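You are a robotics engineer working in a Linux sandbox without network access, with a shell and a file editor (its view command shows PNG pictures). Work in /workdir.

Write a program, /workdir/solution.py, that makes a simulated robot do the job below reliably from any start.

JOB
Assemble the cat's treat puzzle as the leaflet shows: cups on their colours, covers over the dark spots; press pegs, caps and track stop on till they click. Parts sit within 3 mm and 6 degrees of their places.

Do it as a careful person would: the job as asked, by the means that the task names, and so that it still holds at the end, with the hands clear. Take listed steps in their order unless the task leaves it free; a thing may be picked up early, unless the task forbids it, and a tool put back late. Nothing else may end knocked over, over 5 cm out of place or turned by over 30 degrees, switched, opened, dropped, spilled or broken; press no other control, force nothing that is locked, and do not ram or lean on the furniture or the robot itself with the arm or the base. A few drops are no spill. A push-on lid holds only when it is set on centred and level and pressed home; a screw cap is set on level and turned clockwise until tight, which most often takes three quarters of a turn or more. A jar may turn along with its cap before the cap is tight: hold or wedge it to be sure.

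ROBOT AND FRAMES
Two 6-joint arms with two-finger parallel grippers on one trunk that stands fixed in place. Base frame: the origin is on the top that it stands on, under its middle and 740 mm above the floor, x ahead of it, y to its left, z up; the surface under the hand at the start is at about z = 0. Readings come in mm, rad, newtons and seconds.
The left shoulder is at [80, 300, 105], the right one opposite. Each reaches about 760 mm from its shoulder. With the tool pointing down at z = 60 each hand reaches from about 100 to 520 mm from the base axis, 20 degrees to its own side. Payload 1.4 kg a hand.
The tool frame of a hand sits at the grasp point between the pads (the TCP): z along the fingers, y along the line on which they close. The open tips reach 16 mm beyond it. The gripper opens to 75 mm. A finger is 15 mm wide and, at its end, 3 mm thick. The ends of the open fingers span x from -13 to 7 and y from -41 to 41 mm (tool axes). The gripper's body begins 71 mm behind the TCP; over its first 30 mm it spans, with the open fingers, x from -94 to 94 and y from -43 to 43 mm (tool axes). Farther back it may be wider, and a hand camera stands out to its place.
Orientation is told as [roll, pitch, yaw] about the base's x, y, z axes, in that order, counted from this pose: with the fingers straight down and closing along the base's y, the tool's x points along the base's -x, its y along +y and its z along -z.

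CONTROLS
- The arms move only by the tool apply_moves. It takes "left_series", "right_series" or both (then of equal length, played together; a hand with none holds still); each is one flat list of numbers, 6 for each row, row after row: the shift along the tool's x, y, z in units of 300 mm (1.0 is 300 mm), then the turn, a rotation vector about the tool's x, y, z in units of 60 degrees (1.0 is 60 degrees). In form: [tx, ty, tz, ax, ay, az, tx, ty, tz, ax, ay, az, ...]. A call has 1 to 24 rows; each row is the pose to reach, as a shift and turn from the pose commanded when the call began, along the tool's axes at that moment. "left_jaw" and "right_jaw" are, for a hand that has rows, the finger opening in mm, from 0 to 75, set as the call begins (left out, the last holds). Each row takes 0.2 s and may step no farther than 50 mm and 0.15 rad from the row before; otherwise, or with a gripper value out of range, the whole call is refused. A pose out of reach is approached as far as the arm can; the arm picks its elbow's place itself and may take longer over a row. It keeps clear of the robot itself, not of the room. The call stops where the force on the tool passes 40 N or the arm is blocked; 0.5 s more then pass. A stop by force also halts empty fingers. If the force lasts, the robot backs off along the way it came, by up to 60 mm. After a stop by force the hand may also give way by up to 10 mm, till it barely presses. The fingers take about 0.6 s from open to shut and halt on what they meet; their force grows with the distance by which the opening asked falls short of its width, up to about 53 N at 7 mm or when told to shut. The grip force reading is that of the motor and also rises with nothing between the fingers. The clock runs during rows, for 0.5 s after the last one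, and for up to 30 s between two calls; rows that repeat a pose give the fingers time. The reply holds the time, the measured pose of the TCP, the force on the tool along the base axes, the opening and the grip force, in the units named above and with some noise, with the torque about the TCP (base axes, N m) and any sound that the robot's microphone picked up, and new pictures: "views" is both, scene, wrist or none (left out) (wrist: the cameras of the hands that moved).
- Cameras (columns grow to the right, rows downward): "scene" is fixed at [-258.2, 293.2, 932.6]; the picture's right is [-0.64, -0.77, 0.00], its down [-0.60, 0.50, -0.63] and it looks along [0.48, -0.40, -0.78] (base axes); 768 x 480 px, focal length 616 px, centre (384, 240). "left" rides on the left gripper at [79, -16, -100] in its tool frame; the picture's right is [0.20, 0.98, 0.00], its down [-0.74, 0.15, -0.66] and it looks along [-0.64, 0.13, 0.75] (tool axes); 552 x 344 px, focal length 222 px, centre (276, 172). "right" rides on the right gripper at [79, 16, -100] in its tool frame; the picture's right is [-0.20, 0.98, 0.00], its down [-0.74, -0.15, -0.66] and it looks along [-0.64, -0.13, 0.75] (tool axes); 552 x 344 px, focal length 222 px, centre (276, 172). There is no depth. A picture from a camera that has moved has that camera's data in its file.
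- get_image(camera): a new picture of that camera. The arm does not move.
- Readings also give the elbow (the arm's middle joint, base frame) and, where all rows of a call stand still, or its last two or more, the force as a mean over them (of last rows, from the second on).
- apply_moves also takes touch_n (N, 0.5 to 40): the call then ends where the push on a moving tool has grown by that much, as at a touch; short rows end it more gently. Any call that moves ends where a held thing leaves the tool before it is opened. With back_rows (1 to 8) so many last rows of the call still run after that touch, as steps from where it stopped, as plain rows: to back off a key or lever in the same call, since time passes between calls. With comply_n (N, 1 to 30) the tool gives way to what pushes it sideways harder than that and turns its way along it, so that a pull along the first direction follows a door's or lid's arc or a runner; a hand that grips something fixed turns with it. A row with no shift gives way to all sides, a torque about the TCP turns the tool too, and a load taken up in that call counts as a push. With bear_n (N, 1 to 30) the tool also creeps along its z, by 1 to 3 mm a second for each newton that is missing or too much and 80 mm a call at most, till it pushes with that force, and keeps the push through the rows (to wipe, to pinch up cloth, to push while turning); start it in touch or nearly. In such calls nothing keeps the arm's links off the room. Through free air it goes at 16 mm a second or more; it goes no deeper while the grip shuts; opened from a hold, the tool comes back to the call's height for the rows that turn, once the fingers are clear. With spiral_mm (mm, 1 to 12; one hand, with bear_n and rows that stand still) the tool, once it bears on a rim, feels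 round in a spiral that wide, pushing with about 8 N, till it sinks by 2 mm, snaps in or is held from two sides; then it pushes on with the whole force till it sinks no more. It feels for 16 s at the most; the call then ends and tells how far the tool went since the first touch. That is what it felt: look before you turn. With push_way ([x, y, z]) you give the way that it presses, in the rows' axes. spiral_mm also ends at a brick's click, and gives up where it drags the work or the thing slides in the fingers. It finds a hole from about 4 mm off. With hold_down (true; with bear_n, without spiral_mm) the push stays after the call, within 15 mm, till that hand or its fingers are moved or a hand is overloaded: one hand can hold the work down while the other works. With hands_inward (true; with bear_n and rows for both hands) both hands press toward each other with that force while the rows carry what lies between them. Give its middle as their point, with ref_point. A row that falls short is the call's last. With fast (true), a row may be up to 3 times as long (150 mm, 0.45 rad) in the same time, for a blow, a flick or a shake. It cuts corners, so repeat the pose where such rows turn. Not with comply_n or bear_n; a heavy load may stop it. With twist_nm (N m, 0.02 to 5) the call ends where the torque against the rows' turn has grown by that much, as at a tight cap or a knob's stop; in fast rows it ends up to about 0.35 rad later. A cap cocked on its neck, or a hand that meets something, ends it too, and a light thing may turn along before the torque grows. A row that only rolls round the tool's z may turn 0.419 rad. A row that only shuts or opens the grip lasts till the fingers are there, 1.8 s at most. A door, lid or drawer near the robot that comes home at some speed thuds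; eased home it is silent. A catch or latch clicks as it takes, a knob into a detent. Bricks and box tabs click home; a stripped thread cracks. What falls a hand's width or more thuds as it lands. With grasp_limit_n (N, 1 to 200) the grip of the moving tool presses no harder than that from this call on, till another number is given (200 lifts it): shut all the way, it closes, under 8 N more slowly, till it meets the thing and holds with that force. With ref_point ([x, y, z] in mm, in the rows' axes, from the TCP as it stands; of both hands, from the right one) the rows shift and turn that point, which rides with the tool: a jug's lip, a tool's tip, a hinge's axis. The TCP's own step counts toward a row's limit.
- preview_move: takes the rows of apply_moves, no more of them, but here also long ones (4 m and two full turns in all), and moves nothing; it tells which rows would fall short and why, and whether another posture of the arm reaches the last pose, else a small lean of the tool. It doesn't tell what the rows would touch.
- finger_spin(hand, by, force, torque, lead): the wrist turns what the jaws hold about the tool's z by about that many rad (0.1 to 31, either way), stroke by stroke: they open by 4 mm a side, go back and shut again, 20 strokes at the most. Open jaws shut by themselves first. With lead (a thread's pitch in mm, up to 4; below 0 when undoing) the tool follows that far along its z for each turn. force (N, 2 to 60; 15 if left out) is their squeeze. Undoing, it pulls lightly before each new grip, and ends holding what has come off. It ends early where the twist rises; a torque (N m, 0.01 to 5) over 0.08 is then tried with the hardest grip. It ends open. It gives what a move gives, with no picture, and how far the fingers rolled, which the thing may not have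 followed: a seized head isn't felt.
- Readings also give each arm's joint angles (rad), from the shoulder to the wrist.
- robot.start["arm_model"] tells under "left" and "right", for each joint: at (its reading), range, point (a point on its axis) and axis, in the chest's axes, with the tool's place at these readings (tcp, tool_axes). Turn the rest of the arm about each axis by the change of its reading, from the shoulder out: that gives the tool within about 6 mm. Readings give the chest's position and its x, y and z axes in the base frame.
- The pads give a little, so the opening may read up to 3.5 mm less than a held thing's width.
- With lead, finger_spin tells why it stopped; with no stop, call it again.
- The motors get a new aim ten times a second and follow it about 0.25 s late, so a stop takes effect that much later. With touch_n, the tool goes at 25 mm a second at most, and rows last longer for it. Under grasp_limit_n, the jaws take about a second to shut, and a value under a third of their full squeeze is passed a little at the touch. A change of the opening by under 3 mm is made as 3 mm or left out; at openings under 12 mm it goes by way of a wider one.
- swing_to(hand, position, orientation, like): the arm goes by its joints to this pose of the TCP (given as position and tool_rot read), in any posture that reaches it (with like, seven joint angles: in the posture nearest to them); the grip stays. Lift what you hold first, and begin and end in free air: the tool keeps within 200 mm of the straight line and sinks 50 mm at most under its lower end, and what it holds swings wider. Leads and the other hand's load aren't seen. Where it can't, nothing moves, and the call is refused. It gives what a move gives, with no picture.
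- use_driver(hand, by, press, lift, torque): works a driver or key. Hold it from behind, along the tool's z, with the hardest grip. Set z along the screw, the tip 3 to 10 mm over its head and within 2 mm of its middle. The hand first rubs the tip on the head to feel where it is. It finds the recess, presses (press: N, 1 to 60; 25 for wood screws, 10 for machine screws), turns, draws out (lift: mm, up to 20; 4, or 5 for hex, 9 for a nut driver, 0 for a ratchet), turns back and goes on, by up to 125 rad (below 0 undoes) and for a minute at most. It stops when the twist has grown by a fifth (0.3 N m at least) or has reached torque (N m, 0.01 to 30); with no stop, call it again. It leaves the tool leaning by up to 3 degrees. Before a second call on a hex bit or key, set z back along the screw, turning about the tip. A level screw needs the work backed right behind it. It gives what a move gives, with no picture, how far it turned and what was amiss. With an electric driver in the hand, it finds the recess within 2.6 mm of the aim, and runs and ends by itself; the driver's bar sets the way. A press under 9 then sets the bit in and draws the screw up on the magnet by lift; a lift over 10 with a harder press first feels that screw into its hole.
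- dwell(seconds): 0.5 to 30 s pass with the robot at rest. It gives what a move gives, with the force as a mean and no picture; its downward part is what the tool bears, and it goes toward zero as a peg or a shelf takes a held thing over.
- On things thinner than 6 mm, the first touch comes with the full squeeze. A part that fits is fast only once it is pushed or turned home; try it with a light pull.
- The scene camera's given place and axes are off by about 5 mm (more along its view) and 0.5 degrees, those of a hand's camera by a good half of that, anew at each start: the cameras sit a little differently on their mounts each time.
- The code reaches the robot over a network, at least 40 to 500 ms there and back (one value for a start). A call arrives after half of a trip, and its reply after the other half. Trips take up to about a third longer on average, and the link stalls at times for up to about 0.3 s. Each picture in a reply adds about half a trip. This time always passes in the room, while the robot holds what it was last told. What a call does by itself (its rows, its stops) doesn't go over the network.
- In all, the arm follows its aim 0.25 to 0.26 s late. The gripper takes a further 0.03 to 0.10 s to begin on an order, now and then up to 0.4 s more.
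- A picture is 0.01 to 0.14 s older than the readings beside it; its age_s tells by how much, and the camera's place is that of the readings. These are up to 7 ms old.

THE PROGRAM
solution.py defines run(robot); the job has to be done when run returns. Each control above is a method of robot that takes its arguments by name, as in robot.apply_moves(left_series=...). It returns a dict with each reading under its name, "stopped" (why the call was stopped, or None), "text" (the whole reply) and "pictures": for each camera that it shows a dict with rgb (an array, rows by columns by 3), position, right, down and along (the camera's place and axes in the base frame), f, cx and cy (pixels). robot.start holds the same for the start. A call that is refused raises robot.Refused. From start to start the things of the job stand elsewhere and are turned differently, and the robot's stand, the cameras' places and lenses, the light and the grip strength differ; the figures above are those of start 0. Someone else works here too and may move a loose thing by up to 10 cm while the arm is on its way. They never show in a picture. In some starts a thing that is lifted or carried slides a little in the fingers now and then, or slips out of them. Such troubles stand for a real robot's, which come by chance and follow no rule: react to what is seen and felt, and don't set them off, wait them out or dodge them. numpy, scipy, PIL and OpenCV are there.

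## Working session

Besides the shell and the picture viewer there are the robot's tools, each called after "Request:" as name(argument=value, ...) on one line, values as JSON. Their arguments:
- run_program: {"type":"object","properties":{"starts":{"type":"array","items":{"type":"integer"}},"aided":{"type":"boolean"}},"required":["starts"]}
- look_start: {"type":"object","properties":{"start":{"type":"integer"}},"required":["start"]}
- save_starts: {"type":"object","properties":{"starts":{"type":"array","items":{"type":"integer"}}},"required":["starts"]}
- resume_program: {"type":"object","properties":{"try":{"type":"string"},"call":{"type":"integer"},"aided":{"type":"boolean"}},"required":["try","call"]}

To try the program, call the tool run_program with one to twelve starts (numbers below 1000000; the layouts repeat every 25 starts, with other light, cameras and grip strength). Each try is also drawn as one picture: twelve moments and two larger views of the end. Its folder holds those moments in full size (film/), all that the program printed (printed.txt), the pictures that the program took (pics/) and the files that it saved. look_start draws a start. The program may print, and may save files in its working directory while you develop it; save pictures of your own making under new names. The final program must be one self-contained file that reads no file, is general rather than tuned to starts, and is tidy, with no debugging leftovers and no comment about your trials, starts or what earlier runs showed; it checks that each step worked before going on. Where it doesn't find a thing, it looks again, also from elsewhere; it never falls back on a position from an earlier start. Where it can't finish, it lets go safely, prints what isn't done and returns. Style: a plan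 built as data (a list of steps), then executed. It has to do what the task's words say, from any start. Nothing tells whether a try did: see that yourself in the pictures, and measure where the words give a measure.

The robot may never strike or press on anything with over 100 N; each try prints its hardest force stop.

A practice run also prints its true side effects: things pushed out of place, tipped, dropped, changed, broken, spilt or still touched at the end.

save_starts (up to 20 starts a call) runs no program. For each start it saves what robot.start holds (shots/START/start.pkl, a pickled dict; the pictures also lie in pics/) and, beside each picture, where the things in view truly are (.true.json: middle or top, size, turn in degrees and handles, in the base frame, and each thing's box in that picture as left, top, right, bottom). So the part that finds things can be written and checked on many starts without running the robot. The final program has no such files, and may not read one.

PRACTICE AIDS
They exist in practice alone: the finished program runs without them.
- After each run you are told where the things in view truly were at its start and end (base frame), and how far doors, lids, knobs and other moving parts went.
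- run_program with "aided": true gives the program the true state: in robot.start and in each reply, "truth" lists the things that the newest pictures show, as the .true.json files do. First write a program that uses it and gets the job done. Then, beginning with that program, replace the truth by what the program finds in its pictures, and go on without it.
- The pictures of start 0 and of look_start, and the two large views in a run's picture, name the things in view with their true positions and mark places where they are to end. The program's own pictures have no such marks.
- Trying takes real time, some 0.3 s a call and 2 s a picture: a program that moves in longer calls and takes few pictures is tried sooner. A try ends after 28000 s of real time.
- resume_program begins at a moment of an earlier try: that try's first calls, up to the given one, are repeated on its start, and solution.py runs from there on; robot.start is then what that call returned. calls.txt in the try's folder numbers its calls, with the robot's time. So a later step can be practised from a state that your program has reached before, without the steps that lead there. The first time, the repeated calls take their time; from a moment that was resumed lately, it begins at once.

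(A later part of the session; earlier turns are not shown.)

Request:
run_program(starts=[70,71,72,73,74,75])

```text
start 70: the program ran to its end; ended at 1272 s after 608 calls; force stops 0; side effects: none; picture: runs/043_start70/film.png
truly, at the start (base frame, mm): puzzle board middle [322.0, -295.0, 23.0], turned -93.0 degrees; red treat cup middle [442.0, 1.0, 22.0], turned 30.0 degrees; yellow treat cup middle [121.0, -174.0, 22.0], turned -178.0 degrees; green treat cup middle [98.0, -80.0, 22.0], turned -167.0 degrees; blue treat cup middle [349.0, -21.0, 22.0], turned 117.0 degrees; teal slider middle [107.0, -638.0, 16.0], turned -144.0 degrees; teal slider middle [451.0, -557.0, 16.0], turned -173.0 degrees; teal slider middle [352.0, -712.0, 16.0], turned -95.0 degrees; swivel cover middle [380.0, 131.0, 13.0], turned 69.0 degrees; swivel cover middle [122.0, 5.0, 13.0], turned -22.0 degrees; track stop middle [543.0, -671.0, 10.0], turned -77.0 degrees; pivot cap middle [246.0, 168.0, 9.0], turned -117.0 degrees; pivot cap middle [418.0, -79.0, 9.0], turned -161.0 degrees; orange peg middle [100.0, -481.0, 8.0], turned -28.0 degrees; orange peg middle [438.0, -688.0, 8.0], turned -38.0 degrees; orange peg middle [123.0, -369.0, 8.0], turned 85.0 degrees
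truly, at the end (base frame, mm): puzzle board middle [322.0, -295.0, 23.0], turned -93.0 degrees; red treat cup middle [395.0, -152.0, 38.0], turned 30.0 degrees; yellow treat cup middle [391.0, -212.0, 38.0], turned 59.0 degrees; green treat cup middle [387.0, -272.0, 38.0], turned 82.0 degrees; blue treat cup middle [384.0, -331.0, 38.0], turned -83.0 degrees; teal slider middle [263.0, -208.0, 46.0], turned 86.0 degrees; teal slider middle [265.0, -164.0, 46.0], turned -93.0 degrees; teal slider middle [260.0, -253.0, 46.0], turned 86.0 degrees; swivel cover middle [323.0, -268.0, 43.0], turned -93.0 degrees; swivel cover middle [329.0, -168.0, 43.0], turned -94.0 degrees; track stop middle [258.0, -302.0, 37.0], turned -72.0 degrees; pivot cap middle [325.0, -245.0, 48.0], turned 149.0 degrees; pivot cap middle [331.0, -145.0, 48.0], turned 43.0 degrees; orange peg middle [371.0, -383.0, 49.0], turned -147.0 degrees; orange peg middle [389.0, -421.0, 49.0], turned -93.0 degrees; orange peg middle [306.0, -416.0, 49.0], turned -83.0 degrees
peg 1: the table is not where it should be
peg 1: the table is not where it should be
peg 7: the part had to be pushed to a better place
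the puzzle is assembled

start 71: the program ran to its end; ended at 1937 s after 593 calls; force stops 0; side effects: none; picture: runs/043_start71/film.png
truly, at the start (base frame, mm): puzzle board middle [322.0, 307.0, 23.0], turned -90.0 degrees; red treat cup middle [80.0, 700.0, 22.0], turned -46.0 degrees; yellow treat cup middle [269.0, 563.0, 22.0], turned -78.0 degrees; green treat cup middle [452.0, 694.0, 22.0], turned -134.0 degrees; blue treat cup middle [68.0, 535.0, 22.0], turned 131.0 degrees; teal slider middle [128.0, -92.0, 16.0], turned 59.0 degrees; teal slider middle [220.0, -5.0, 16.0], turned -88.0 degrees; swivel cover middle [580.0, 552.0, 13.0], turned 49.0 degrees; swivel cover middle [175.0, 549.0, 13.0], turned -135.0 degrees; track stop middle [491.0, 330.0, 10.0], turned -164.0 degrees; pivot cap middle [140.0, 374.0, 9.0], turned -92.0 degrees; pivot cap middle [497.0, 432.0, 9.0], turned -8.0 degrees; orange peg middle [269.0, -112.0, 8.0], turned 121.0 degrees; orange peg middle [478.0, 238.0, 8.0], turned -91.0 degrees; orange peg middle [177.0, 266.0, 8.0], turned -62.0 degrees; orange peg middle [335.0, -72.0, 8.0], turned -31.0 degrees
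truly, at the end (base frame, mm): puzzle board middle [322.0, 308.0, 23.0], turned -90.0 degrees; red treat cup middle [80.0, 700.0, 22.0], turned -46.0 degrees; yellow treat cup middle [269.0, 563.0, 22.0], turned -78.0 degrees; green treat cup middle [452.0, 694.0, 22.0], turned -134.0 degrees; blue treat cup middle [68.0, 535.0, 22.0], turned 131.0 degrees; teal slider middle [257.0, 345.0, 46.0], turned -90.0 degrees; teal slider middle [257.0, 391.0, 46.0], turned 91.0 degrees; teal slider middle [258.0, 435.0, 46.0], turned -89.0 degrees; swivel cover middle [642.0, 543.0, 13.0], turned 33.0 degrees; swivel cover middle [322.0, 435.0, 43.0], turned -90.0 degrees; track stop middle [258.0, 297.0, 37.0], turned 143.0 degrees; pivot cap middle [140.0, 374.0, 9.0], turned -92.0 degrees; pivot cap middle [497.0, 432.0, 9.0], turned -8.0 degrees; orange peg middle [478.0, 238.0, 8.0], turned -91.0 degrees; orange peg middle [177.0, 266.0, 8.0], turned -62.0 degrees; orange peg middle [335.0, -72.0, 8.0], turned -31.0 degrees
cover 2: the part is not to be had where it was thought to be
cover 2: the part is not to be had where it was thought to be
cover 2: the part is not to be had where it was thought to be
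cover 2: the part is not to be had where it was thought to be
cover 2: no such part was found
cover 2: the part is not to be had where it was thought to be
cover 2: the part is not to be had where it was thought to be
cover 2: the part is not to be had where it was thought to be
cover 2: no such part was found
cover 2: the part is not to be had where it was thought to be
cover 2: the part is not to be had where it was thought to be
cover 2: the part is not to be had where it was thought to be
cover 2: no such part was found
cover 2: the part is not to be had where it was thought to be
cover 2: the part is not to be had where it was thought to be
cover 2: the part is not to be had where it was thought to be
cover 2: no such part was found
cover 2: the part is not to be had where it was thought to be
cover 2: the part is not to be had where it was thought to be
cover 2: the part is not to be had where it was thought to be
not done: cover 2, cap 1, cap 2, peg 1, peg 2, peg 3, peg 4, peg 5, peg 6, peg 7, red cup, yellow cup, green cup, blue cup

start 72: the program ran to its end; ended at 1482 s after 641 calls; force stops 1, the hardest at 40 N; side effects: none; picture: runs/043_start72/film.png
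truly, at the start (base frame, mm): puzzle board middle [350.0, 44.0, 23.0], turned 103.0 degrees; red treat cup middle [484.0, 418.0, 22.0], turned -10.0 degrees; yellow treat cup middle [271.0, 375.0, 22.0], turned -67.0 degrees; green treat cup middle [404.0, 460.0, 22.0], turned 92.0 degrees; blue treat cup middle [166.0, 29.0, 22.0], turned 71.0 degrees; teal slider middle [366.0, -224.0, 16.0], turned -153.0 degrees; teal slider middle [146.0, -203.0, 16.0], turned -139.0 degrees; teal slider middle [275.0, -301.0, 16.0], turned -150.0 degrees; swivel cover middle [291.0, 472.0, 13.0], turned -5.0 degrees; swivel cover middle [191.0, 469.0, 13.0], turned -79.0 degrees; track stop middle [451.0, -247.0, 10.0], turned 103.0 degrees; pivot cap middle [222.0, 288.0, 9.0], turned 40.0 degrees; pivot cap middle [270.0, 606.0, 9.0], turned 146.0 degrees; orange peg middle [514.0, -270.0, 8.0], turned -169.0 degrees; orange peg middle [88.0, -39.0, 8.0], turned -107.0 degrees; orange peg middle [482.0, -348.0, 8.0], turned -43.0 degrees
truly, at the end (base frame, mm): puzzle board middle [350.0, 44.0, 23.0], turned 103.0 degrees; red treat cup middle [318.0, -112.0, 38.0], turned -72.0 degrees; yellow treat cup middle [306.0, -55.0, 38.0], turned -7.0 degrees; green treat cup middle [293.0, 5.0, 38.0], turned -104.0 degrees; blue treat cup middle [280.0, 63.0, 38.0], turned -10.0 degrees; teal slider middle [421.0, 21.0, 46.0], turned -77.0 degrees; swivel cover middle [378.0, -81.0, 43.0], turned 102.0 degrees; swivel cover middle [356.0, 18.0, 43.0], turned 102.0 degrees; track stop middle [410.0, 68.0, 37.0], turned 15.0 degrees; pivot cap middle [382.0, -103.0, 48.0], turned 171.0 degrees; pivot cap middle [360.0, -5.0, 48.0], turned -5.0 degrees; orange peg middle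 [321.0, 125.0, 49.0], turned -92.0 degrees; orange peg middle [305.0, 196.0, 49.0], turned -27.0 degrees; orange peg middle [333.0, 165.0, 49.0], turned 150.0 degrees; orange peg middle [292.0, 156.0, 49.0], turned 45.0 degrees; orange peg middle [279.0, 116.0, 49.0], turned -2.0 degrees
peg 2: the table is not where it should be
peg 2: the hand did not get down to the part
peg 7: the part had to be pushed to a better place
the puzzle is assembled

start 73: the program ran to its end; ended at 1509 s after 668 calls; force stops 0; side effects: none; picture: runs/043_start73/film.png
truly, at the start (base frame, mm): puzzle board middle [385.0, -286.0, 23.0], turned -90.0 degrees; red treat cup middle [492.0, 17.0, 22.0], turned 98.0 degrees; yellow treat cup middle [255.0, 34.0, 22.0], turned 108.0 degrees; green treat cup middle [377.0, 217.0, 22.0], turned 101.0 degrees; blue treat cup middle [411.0, 40.0, 22.0], turned -131.0 degrees; teal slider middle [178.0, -545.0, 16.0], turned -90.0 degrees; teal slider middle [323.0, -771.0, 16.0], turned 135.0 degrees; teal slider middle [287.0, -542.0, 16.0], turned 75.0 degrees; swivel cover middle [95.0, 92.0, 13.0], turned 5.0 degrees; swivel cover middle [194.0, -145.0, 13.0], turned 122.0 degrees; track stop middle [578.0, -695.0, 10.0], turned -125.0 degrees; pivot cap middle [315.0, 7.0, 9.0], turned -32.0 degrees; pivot cap middle [242.0, 125.0, 9.0], turned 153.0 degrees; orange peg middle [150.0, -288.0, 8.0], turned 65.0 degrees; orange peg middle [198.0, -359.0, 8.0], turned 25.0 degrees; orange peg middle [383.0, -687.0, 8.0], turned 95.0 degrees
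truly, at the end (base frame, mm): puzzle board middle [385.0, -286.0, 23.0], turned -90.0 degrees; red treat cup middle [449.0, -139.0, 38.0], turned -126.0 degrees; yellow treat cup middle [448.0, -200.0, 38.0], turned 18.0 degrees; green treat cup middle [450.0, -259.0, 38.0], turned -78.0 degrees; blue treat cup middle [450.0, -320.0, 38.0], turned 93.0 degrees; teal slider middle [320.0, -204.0, 46.0], turned 91.0 degrees; teal slider middle [320.0, -249.0, 46.0], turned 90.0 degrees; teal slider middle [320.0, -159.0, 46.0], turned -89.0 degrees; swivel cover middle [384.0, -259.0, 43.0], turned -90.0 degrees; swivel cover middle [383.0, -159.0, 43.0], turned -90.0 degrees; track stop middle [321.0, -297.0, 37.0], turned -62.0 degrees; pivot cap middle [384.0, -136.0, 48.0], turned -106.0 degrees; pivot cap middle [384.0, -236.0, 48.0], turned -116.0 degrees; orange peg middle [397.0, -372.0, 49.0], turned -95.0 degrees; orange peg middle [418.0, -408.0, 49.0], turned 99.0 degrees; orange peg middle [376.0, -408.0, 49.0], turned -119.0 degrees
the puzzle is assembled

start 74: the program ran to its end; ended at 1506 s after 596 calls; force stops 0; side effects: none; picture: runs/043_start74/film.png
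truly, at the start (base frame, mm): puzzle board middle [325.0, 0.0, 23.0], turned -90.0 degrees; red treat cup middle [475.0, 322.0, 22.0], turned 58.0 degrees; yellow treat cup middle [419.0, 454.0, 22.0], turned -95.0 degrees; green treat cup middle [217.0, 437.0, 22.0], turned 104.0 degrees; blue treat cup middle [129.0, 26.0, 22.0], turned -170.0 degrees; teal slider middle [193.0, -427.0, 16.0], turned 41.0 degrees; teal slider middle [524.0, -194.0, 16.0], turned -110.0 degrees; teal slider middle [259.0, -248.0, 16.0], turned 0.0 degrees; swivel cover middle [310.0, 408.0, 13.0], turned 124.0 degrees; swivel cover middle [230.0, 251.0, 13.0], turned 16.0 degrees; track stop middle [360.0, -313.0, 10.0], turned -100.0 degrees; pivot cap middle [398.0, 300.0, 9.0], turned 31.0 degrees; pivot cap middle [92.0, 130.0, 9.0], turned 41.0 degrees; orange peg middle [283.0, -379.0, 8.0], turned -88.0 degrees; orange peg middle [213.0, -308.0, 8.0], turned -57.0 degrees; orange peg middle [459.0, -157.0, 8.0], turned 70.0 degrees
truly, at the end (base frame, mm): puzzle board middle [325.0, 0.0, 23.0], turned -90.0 degrees; red treat cup middle [390.0, 147.0, 38.0], turned -138.0 degrees; green treat cup middle [388.0, 26.0, 38.0], turned 120.0 degrees; blue treat cup middle [389.0, -33.0, 38.0], turned -45.0 degrees; teal slider middle [261.0, 38.0, 46.0], turned -90.0 degrees; teal slider middle [262.0, 83.0, 46.0], turned 90.0 degrees; teal slider middle [262.0, 128.0, 46.0], turned 90.0 degrees; swivel cover middle [326.0, 27.0, 43.0], turned -90.0 degrees; swivel cover middle [325.0, 127.0, 43.0], turned -90.0 degrees; track stop middle [261.0, -10.0, 37.0], turned -38.0 degrees; pivot cap middle [325.0, 50.0, 48.0], turned -59.0 degrees; pivot cap middle [325.0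, 150.0, 48.0], turned -49.0 degrees; orange peg middle [315.0, -122.0, 49.0], turned -109.0 degrees; orange peg middle [336.0, -85.0, 49.0], turned -95.0 degrees; orange peg middle [378.0, -158.0, 49.0], turned 116.0 degrees; orange peg middle [378.0, -86.0, 49.0], turned 89.0 degrees
green cup: the part is not seated
the puzzle is assembled

start 75: the program ran to its end; ended at 1357 s after 595 calls; force stops 0; side effects: none; picture: runs/043_start75/film.png
truly, at the start (base frame, mm): puzzle board middle [325.0, -200.0, 23.0], turned -90.0 degrees; red treat cup middle [58.0, 75.0, 22.0], turned 88.0 degrees; yellow treat cup middle [503.0, 11.0, 22.0], turned -72.0 degrees; green treat cup middle [233.0, 141.0, 22.0], turned 90.0 degrees; blue treat cup middle [144.0, -18.0, 22.0], turned 26.0 degrees; teal slider middle [238.0, -711.0, 16.0], turned 152.0 degrees; teal slider middle [170.0, -337.0, 16.0], turned 128.0 degrees; teal slider middle [63.0, -487.0, 16.0], turned 159.0 degrees; swivel cover middle [443.0, 115.0, 13.0], turned -150.0 degrees; swivel cover middle [328.0, 57.0, 13.0], turned -36.0 degrees; track stop middle [172.0, -427.0, 10.0], turned -31.0 degrees; pivot cap middle [413.0, 192.0, 9.0], turned -30.0 degrees; pivot cap middle [286.0, 191.0, 9.0], turned -172.0 degrees; orange peg middle [485.0, -554.0, 8.0], turned 124.0 degrees; orange peg middle [506.0, -664.0, 8.0], turned -130.0 degrees; orange peg middle [321.0, -471.0, 8.0], turned 57.0 degrees
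truly, at the end (base frame, mm): puzzle board middle [325.0, -200.0, 23.0], turned -90.0 degrees; red treat cup middle [389.0, -54.0, 38.0], turned -1.0 degrees; yellow treat cup middle [389.0, -114.0, 38.0], turned -149.0 degrees; green treat cup middle [389.0, -175.0, 38.0], turned 45.0 degrees; blue treat cup middle [390.0, -233.0, 38.0], turned -64.0 degrees; teal slider middle [261.0, -162.0, 46.0], turned -90.0 degrees; teal slider middle [261.0, -73.0, 46.0], turned -89.0 degrees; teal slider middle [261.0, -117.0, 46.0], turned 91.0 degrees; swivel cover middle [324.0, -173.0, 43.0], turned -90.0 degrees; swivel cover middle [325.0, -72.0, 43.0], turned -90.0 degrees; track stop middle [261.0, -210.0, 37.0], turned 82.0 degrees; pivot cap middle [325.0, -150.0, 48.0], turned -16.0 degrees; pivot cap middle [325.0, -50.0, 48.0], turned -109.0 degrees; orange peg middle [378.0, -285.0, 49.0], turned 61.0 degrees; orange peg middle [336.0, -358.0, 49.0], turned 60.0 degrees; orange peg middle [378.0, -358.0, 49.0], turned 146.0 degrees
the puzzle is assembled
```

```bash
cd /workdir; ls; md5sum solution.py solution_v9.py; ls runs 2>/dev/null | tail -20; wc -l src/*.py
```

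```text
build.py
dev_stub.py
drop_stub.py
exp
pics
resume_stub.py
runs
shots
solution.py
solution_v5.py
solution_v9.py
src
src_v1
src_v2
src_v3
src_v4
src_v5
src_v6
src_v7
src_v8
src_v9
start0
tmp
3c986f8592d9628bf83d79fde9a7346c  solution.py
3c986f8592d9628bf83d79fde9a7346c  solution_v9.py
040_start138
040_start139
041_start58
041_start59
041_start60
041_start61
041_start62
041_start63
042_start64
042_start65
042_start66
042_start67
042_start68
042_start69
043_start70
043_start71
043_start72
043_start73
043_start74
043_start75
   356 src/arm.py
    97 src/debug.py
    71 src/find.py
   221 src/fitting.py
   207 src/handle.py
   303 src/job.py
   118 src/kin.py
    64 src/models.py
   201 src/plan.py
   169 src/room.py
   253 src/see.py
   182 src/spot.py
   165 src/survey.py
   185 src/world.py
  2592 total
```

```bash
cd /workdir; cat runs/043_start71/printed.txt; ls runs/043_start71; ls runs/043_start71/film; ls runs/043_start71/pics | wc -l; cat src/job.py
```

```text
cover 2: the part is not to be had where it was thought to be
cover 2: the part is not to be had where it was thought to be
cover 2: the part is not to be had where it was thought to be
cover 2: the part is not to be had where it was thought to be
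cover 2: no such part was found
cover 2: the part is not to be had where it was thought to be
cover 2: the part is not to be had where it was thought to be
cover 2: the part is not to be had where it was thought to be
cover 2: no such part was found
cover 2: the part is not to be had where it was thought to be
cover 2: the part is not to be had where it was thought to be
cover 2: the part is not to be had where it was thought to be
cover 2: no such part was found
cover 2: the part is not to be had where it was thought to be
cover 2: the part is not to be had where it was thought to be
cover 2: the part is not to be had where it was thought to be
cover 2: no such part was found
cover 2: the part is not to be had where it was thought to be
cover 2: the part is not to be had where it was thought to be
cover 2: the part is not to be had where it was thought to be
not done: cover 2, cap 1, cap 2, peg 1, peg 2, peg 3, peg 4, peg 5, peg 6, peg 7, red cup, yellow cup, green cup, blue cup
calls.txt
film
film.png
pics
printed.txt
solution.py
00_0s.png
01_55s.png
02_109s.png
03_186s.png
04_301s.png
05_465s.png
06_649s.png
07_844s.png
08_1041s.png
09_1288s.png
10_1591s.png
11_1937s.png
736
from fitting import *

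# ---------------------------------------------------------------- the job
PLAN = (  # in the leaflet's order: name, colour, place on the board, the way to mount it and its measures
    [(f"slider {n + 1}", "teal", (u, TRACK, 0), Fitter.slide_in, dict(entry=29)) for n, u in enumerate((-127.6, -83, -38.4))]
    + [("track stop", "black", (*STOP_HOLE, -14), Fitter.snap_on, dict(mouth=14, seat=3.5))]
    + [(f"cover {n + 1}", "purple", (*post, 0), Fitter.drop_in, dict(mouth=7.7, lead=8.8)) for n, post in enumerate(POSTS)]
    + [(f"cap {n + 1}", "white", (*post, 9), Fitter.snap_on, dict(mouth=7.5, seat=2.5)) for n, post in enumerate(POSTS)]
    + [(f"peg {n + 1}", "orange", (*pin, 0), Fitter.snap_on, dict(mouth=7.8, seat=3.3)) for n, pin in enumerate(PINS)]
    + [(f"{colour} cup", colour, (*well, -14), Fitter.drop_in, dict(mouth=14)) for colour, well in WELLS.items()])
ATTEMPTS = 20


def goals_of(part):
    """The first place on the board for a part of this colour."""
    return [pose(step[2]) for step in PLAN if step[1] == part.colour][:1]


class Job:
    def __init__(self, robot):
        self.world = World(robot)
        self.hands = Hands(self.world)
        self.survey, self.fitter = Survey(self.hands), Fitter(self.hands)
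        self.random = np.random.default_rng(0)
        self.refuted, self.chosen, self.retake = [], None, False
        self.troubles = (Trouble, robot.Refused, ValueError, IndexError, cv2.error)  # a fit or a search that breaks down is one too

    def best(self, options, part):
        """The cheapest option; the more often the part has failed, the more the choice varies."""
        if not options:
            raise Trouble("there is no way to move the part")
        return min(options, key=lambda o: o[0] + 2 * min(part.failures, 4) * self.random.random())

    def find(self, colour, lost=None):
        """Search for a part of this colour, in place of one that has got lost."""
        found = self.survey.search(colour, lost.middle() if lost else self.world.gauge.board()[:3, 3], self.refuted)
        self.world.parts = [p for p in self.world.parts if p is not lost] + [found] * bool(found)
        if found is None:
            self.refuted.clear()
            raise Trouble("no such part was found")
        found.fallen, found.failures = True, max(lost.failures - 1, 0) if lost else 2
        return found

    def choose(self, colour):
        """A loose part of this colour. Whatever has got lost is searched for first."""
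        if self.hands.part and self.hands.part.colour != colour:
            self.put_away()
        if self.hands.part:
            return self.hands.part
        found = [self.find(part.colour, part) for part in self.world.loose() if part.lost]
        parts = [p for p in found if p.colour == colour] or self.world.loose(colour) or [self.find(colour)]
        return min(parts, key=lambda p: (p.failures // 2, rest_of(p.t) != UP, np.linalg.norm(p.middle() - self.hands.arm.tool[:3, 3])))

    def fit_any_way(self, part, picture, fit):
        """Fit a part anew where a fit has it: by its bare edges, in every way of lying and, on the board, propped up and in more views."""
        world = self.world

        def worth(other):
            return other.share * (other.agree > 20) * (picture.coloured(part.edges, other.t, part.colour) > 0.25)

        ways = list(ways_to_lie(world, picture, part, picture.project(carry(fit.t, part.centre)), True))
        plain = world.sight_lying(picture, part.edges, fit.pose, 8)
        others = sorted([plain] + [world.sight_lying(picture, part.edges, t, 8, 12) for t, _ in ways], key=worth, reverse=True)
        if not any(level for _, level in ways):
            return others[0] if worth(others[0]) > max(0.7, plain.share + 0.1) else plain if plain.share > fit.share + 0.1 else fit
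        part.views = part.views[-2:] + [picture]
        propped = [other for start in [plain] + others[:6] for other in world.sight_propped(picture, part, part.edges, start.pose)]
        groups = ((0, [plain]), (0.04, others[:16]), (0.08, sorted(propped, key=worth)[-12:]))
        options = [(world.bear_out(part, other, part.views), price) for price, fits in groups for other in fits]
        dbg("any way", len(part.views), "%.2f %.2f" % (options[0][0].share, max(o[0].share for o in options)))  #D
        return max(options, key=lambda o: o[0].share - o[1])[0]

    def recognise(self, part, picture):
        """Fit a loose part in a close view, and tell the ends of a round one apart; False if it is not seen."""
        self.world.mask_before(part, part.middle(), picture)
        middle, turns = part.middle() * (1, 1, 0), {"slider": (0, 90), "cover": (0, 180), "peg": (0, 180)}.get(part.kind, (0,))
        guesses = [pose(middle, rot(2, deg(turn))) @ pose(-middle) @ part.t for turn in turns]
        fits = [self.world.sight_lying(picture, part.shapes + part.marks, t, 8, reach) for t in guesses for reach in (22, 6)]
        fit = max(fits, key=lambda f: f.agree)
        if fit.agree > 8 and (fit.share < 0.75 or part.failures or part.fallen):
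            fit = self.fit_any_way(part, picture, fit)
            fits.append(fit)  #D
        dbg_part(self, picture, part, fits, fit)  #D
        mounted = [carry(self.world.gauge.board(), p.middle()) for p in self.world.parts if p.mounted]
        taken = any(np.linalg.norm(carry(fit.pose, part.centre) - middle) < 15 for middle in mounted)
        seen = fit.share > (0.62 if part.middle()[2] > 24 else 0.5) and picture.coloured(part.edges, fit.t, part.colour) > 0.25
        if taken or not seen or fit.agree < 20 or part.misses > 1:
            part.views.clear()
            return False
        part.t = turned_to(fit.pose, part.t[:3, 1]) if part.round else fit.pose
        upset = part.kind in ("cap", "cup") and (part.fallen or rest_of(part.t) != UP)
        if (part.kind == "stop" or upset) and wrong_way_round(picture, part, fit.t):
            part.t = part.t @ pose((0, 0, part.length), rot(1, np.pi))
        return True

    def refute(self, part):
        """Count a part as lost, and its place as doubtful."""
        self.refuted.append(part.middle())
        part.lost = True
        return Trouble("the part is not to be had where it was thought to be")

    def look_closer(self, part):
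        """See from above, and from another side than before, how a part lies; gives the picture."""
        room, axes = Room(self.world), np.concatenate([tool_axes(YAWS, deg(lean)) for lean in (0, 25, -25, -45)])
        tools = pose(part.middle() + 40 * UPWARD - axes @ PAD, axes)
        costs = np.array([room.posture_costs(Hull(hand, 45), tools) + 8 * (1 + axes[:, 2, 2]) for hand in HANDS])
        cameras = (tools @ self.world.gauge.mount(HANDS[0]))[:, :3, 3]
        for _ in range((1 + part.fallen) * int(np.isfinite(costs).any())):
            costs += 9 * ramp(np.linalg.norm((cameras - self.hands.arm.stance().camera()[:3, 3])[:, :2], axis=1), 130, 30)
            _, hand, tool = self.best([(costs[n, k], HANDS[n], tools[k]) for n, k in np.argwhere(np.isfinite(costs))], part)
            picture = self.hands.look_from(hand, tool, room, 45, 10)
            if self.recognise(part, picture):
                return picture
        raise self.refute(part)

    def take(self, part, picks):
        """Look at the part from close by and, if it lies as was thought, pick it up in the best of these ways."""
        hands, room = self.hands, Room(self.world)
        cost, hand, tool, width, opening = self.best([(o[0] + 1.5 * (o[1] != hands.arm.hand), *o[1:]) for o in picks], part)
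        hold = inv(part.t) @ tool
        dbg("take", hand, "cost %.1f" % cost, "lean %.0f roll %.0f open %.0f" % (*np.degrees(np.arcsin(tool[2, :2])), opening), part.middle(), rest_of(part.t))  #D
        picture = hands.look_from(hand, tool, room, opening)
        if not self.recognise(part, picture):
            picture = self.look_closer(part)
            hands.look_from(hand, tool, Room(self.world), opening)
        shift, turn = np.linalg.norm(untwist(inv(tool) @ part.t @ hold).reshape(2, 3), axis=1)
        clear = Room(self.world, [part]).posture_costs(Hull(hand, opening), (part.t @ hold)[None])[0] < np.inf
        if (shift < 14 and turn < 0.25) if clear else (shift < 1.5 and turn < 0.03):
            if shift > 4 or turn > 0.1:
                hands.slide(above(part.t @ hold, RISE * 0.8))
            part.balks += 1
            hands.pick_up(part, hold, width, picture)
            part.balks = 0

    def put_away(self, far_from=()):
        """Set the part in hand down on a free spot."""
        hands = self.hands
        transfer = Transfer(self.world, hands.part, goals_of(hands.part), far_from=far_from)
        hands.set_down(self.best([o for o in transfer.puts(hands.arm.hand, hands.held) if not o[1]], hands.part)[2], transfer.room)

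    def rake(self, part, transfer):
        """Push a part to where it is easier to take, if that can be done. It is then searched for."""
        hands, rakes, before = self.hands, list(transfer.rakes()), part.middle()
        part.balks = 0
        if rakes:
            cost, hand, first, last = self.best(rakes, part)
            dbg("rake", hand, cost, first[:3, 3], last[:3, 3])  #D
            if not self.recognise(part, hands.look_from(hand, first, Room(self.world), 1)):
                raise self.refute(part)
            first, last = shifted(first, part.middle() - before), shifted(last, part.middle() - before)
            hands.slide(first, 8)
            hands.arm.settle(first, PAD, within=1.5, tries=2)
            part.lost = True
            hands.slide(last, 5, free=False)
            hands.slide(above(hands.arm.tool, RISE / 2))
            raise Trouble("the part had to be pushed to a better place")

    def make_room(self, part, transfer):
        """Unless a closer look shows a way to take this part, carry off a loose one that keeps the hand from it, or else rake it."""
        def apart(other):
            return np.linalg.norm(other.middle() - part.middle())

        if part.fallen:
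            self.look_closer(part)
            if Transfer(self.world, part, transfer.goals).picks():
                return
        near = sorted((p for p in self.world.loose() if p is not part and apart(p) < 260), key=apart)
        for group in [[p] for p in near] + [near]:
            if Transfer(self.world, part, transfer.goals, without=group).picks():
                for other in group:
                    picks = Transfer(self.world, other, goals_of(other)).picks()
                    if picks:
                        self.take(other, picks)
                        return self.hands.part and self.put_away([part.middle()])
        self.rake(part, transfer)
        raise self.refute(part)

    def fetch(self, part, goals):
        """Get a part into a hold from which it can be mounted, standing it up or handing it over by way of the table."""
        hands, transfer = self.hands, None
        for _ in range(16):
            if transfer is None or rest_of(part.t) not in transfer.rests:
                transfer = Transfer(self.world, part, goals)
            if hands.part:
                _, final, t = self.best([o for o in transfer.puts(hands.arm.hand, hands.held) if not (o[1] and self.retake)], part)
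                if final:
                    return t, transfer.room
                hands.set_down(t, transfer.room)
            elif part.balks > 1:
                self.rake(part, transfer)
            elif picks := transfer.picks():
                self.retake = False
                self.take(part, picks)
            else:
                self.make_room(part, transfer)
                transfer = None
        raise Trouble("no good hold was found")

    def mount(self, colour, place, way, measures):
        part = self.chosen = self.choose(colour)
        goals = course_of(pose((measures["entry"], *place[1:])), pose(place)) if "entry" in measures else [pose(place)]
        turn, room = self.fetch(part, goals)
        part.goal = goals[-1] @ turn
        way(self.fitter, part.goal, room, **measures)
        self.refuted.clear()
        return part

    def straighten(self, part, just_seen):
        """See that a slider or a cover is at its goal; if it is not, take it by its knob and bring it there."""
        hands, fitter = self.hands, self.fitter
        holds = np.concatenate([hold_of(part, YAWS, deg(lean)) for lean in (-15, 0, 15)])

        def off():
            u, v, _ = carry(part.t, part.grip) - carry(part.goal, part.grip)
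            return np.hypot(u, v * (0.4 if part.kind == "slider" else 1)) > 1.8

        if just_seen and not off():
            return
        room = Room(self.world, [part])
        costs = [board_costs(room, hand, part, course_of(part.t, part.goal)[:, None] @ holds) + 3 * (hand != hands.arm.hand) for hand in HANDS]
        _, hand, hold = self.best([(costs[n][k], HANDS[n], holds[k]) for n, k in np.argwhere(np.isfinite(costs))], part)
        hands.look_from(hand, self.world.gauge.board() @ part.t @ hold, Room(self.world), part.width + 12)
        if not fitter.inspect(part, fitter.look()):
            raise Trouble("the part is not seen at its place")
        if off():
            hands.grasp(part, self.world.gauge.board() @ part.t, hold, part.width)
            fitter.bias = np.zeros(3)
            (fitter.slide_along if part.kind == "slider" else fitter.swing)(part.goal)
        if off():
            raise Trouble("the part is still off its place")

    def recover(self, trouble):
        """Get the hand clear after a trouble, and look for the board if that was missing."""
        hands = self.hands
        with suppress(*self.troubles):
            if hands.part and hands.part.mounted:
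                hands.release(9)
            elif not hands.part:
                hands.arm.stay(2, jaw=max(hands.arm.opening, 25), grasp_limit_n=200)
            hands.slide(shifted(hands.arm.tool, UPWARD * np.clip(100 - hands.arm.tool[2, 3], 5, 45)), look=True)
            if isinstance(trouble, BoardLost):
                self.survey.find_board_again()

    def prepare(self):
        """Find the board and all the parts; False if that keeps failing."""
        colours = [step[1] for step in PLAN]
        for sure in (SURE, 0.6, 1, 1):
            try:
                self.survey.take_stock({colour: colours.count(colour) for colour in (*WELLS, "teal", "purple", "orange", "black", "white")}, sure)
                return True
            except self.troubles as trouble:
                print(f"looking round: {trouble}")
                dbg("TROUBLE", trouble)  #D
                self.recover(trouble)
        return False

    def do(self, name, colour, place, way, measures):
        """Mount the part of a step unless it is on the board, and see that it sits right; False if that keeps failing."""
        dbg_step(self, name)  #D
        for _ in range(ATTEMPTS):
            there = [p for p in self.world.parts if p.mounted and np.allclose(p.goal[:3, 3], place) and p.colour == colour]
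            self.chosen = there[0] if there else None
            try:
                part = self.chosen or self.mount(colour, place, way, measures)
                if not part.round:
                    self.straighten(part, just_seen=not there)
                return True
            except self.troubles as trouble:
                print(f"{name}: {trouble}")
                dbg_trace(trouble)  #D
                dbg("TROUBLE", trouble)  #D
                self.retake = self.retake or not isinstance(trouble, Shifted)
                if self.chosen:
                    self.chosen.failures += 1
                self.recover(trouble)
        return False

    def finish(self):
        """Set down what is still in hand, and get the hands clear."""
        hands = self.hands
        for attempt in range(7):
            try:
                if hands.part and attempt < 4:
                    self.put_away()
                elif hands.part:
                    hands.slide(shifted(hands.arm.tool, -hands.arm.tool[2, 3] * UPWARD), touch_n=10)
                    hands.release()
                return hands.travel(PARKED, Room(self.world), look=False)
            except self.troubles as trouble:
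                self.recover(trouble)


def run(robot):
    robot = dbg_wrap(robot)  #D
    job, left = Job(robot), list(PLAN)
    job, left = dbg_resume(job, PLAN)  #D
    if job.prepare():
        while left and job.do(*left[0]):
            left.pop(0)
        left = left or [step for step in PLAN if not job.do(*step)]
    job.finish()
    print("not done: " + ", ".join(step[0] for step in left) if left else "the puzzle is assembled")
    dbg_end(job)  #D
```

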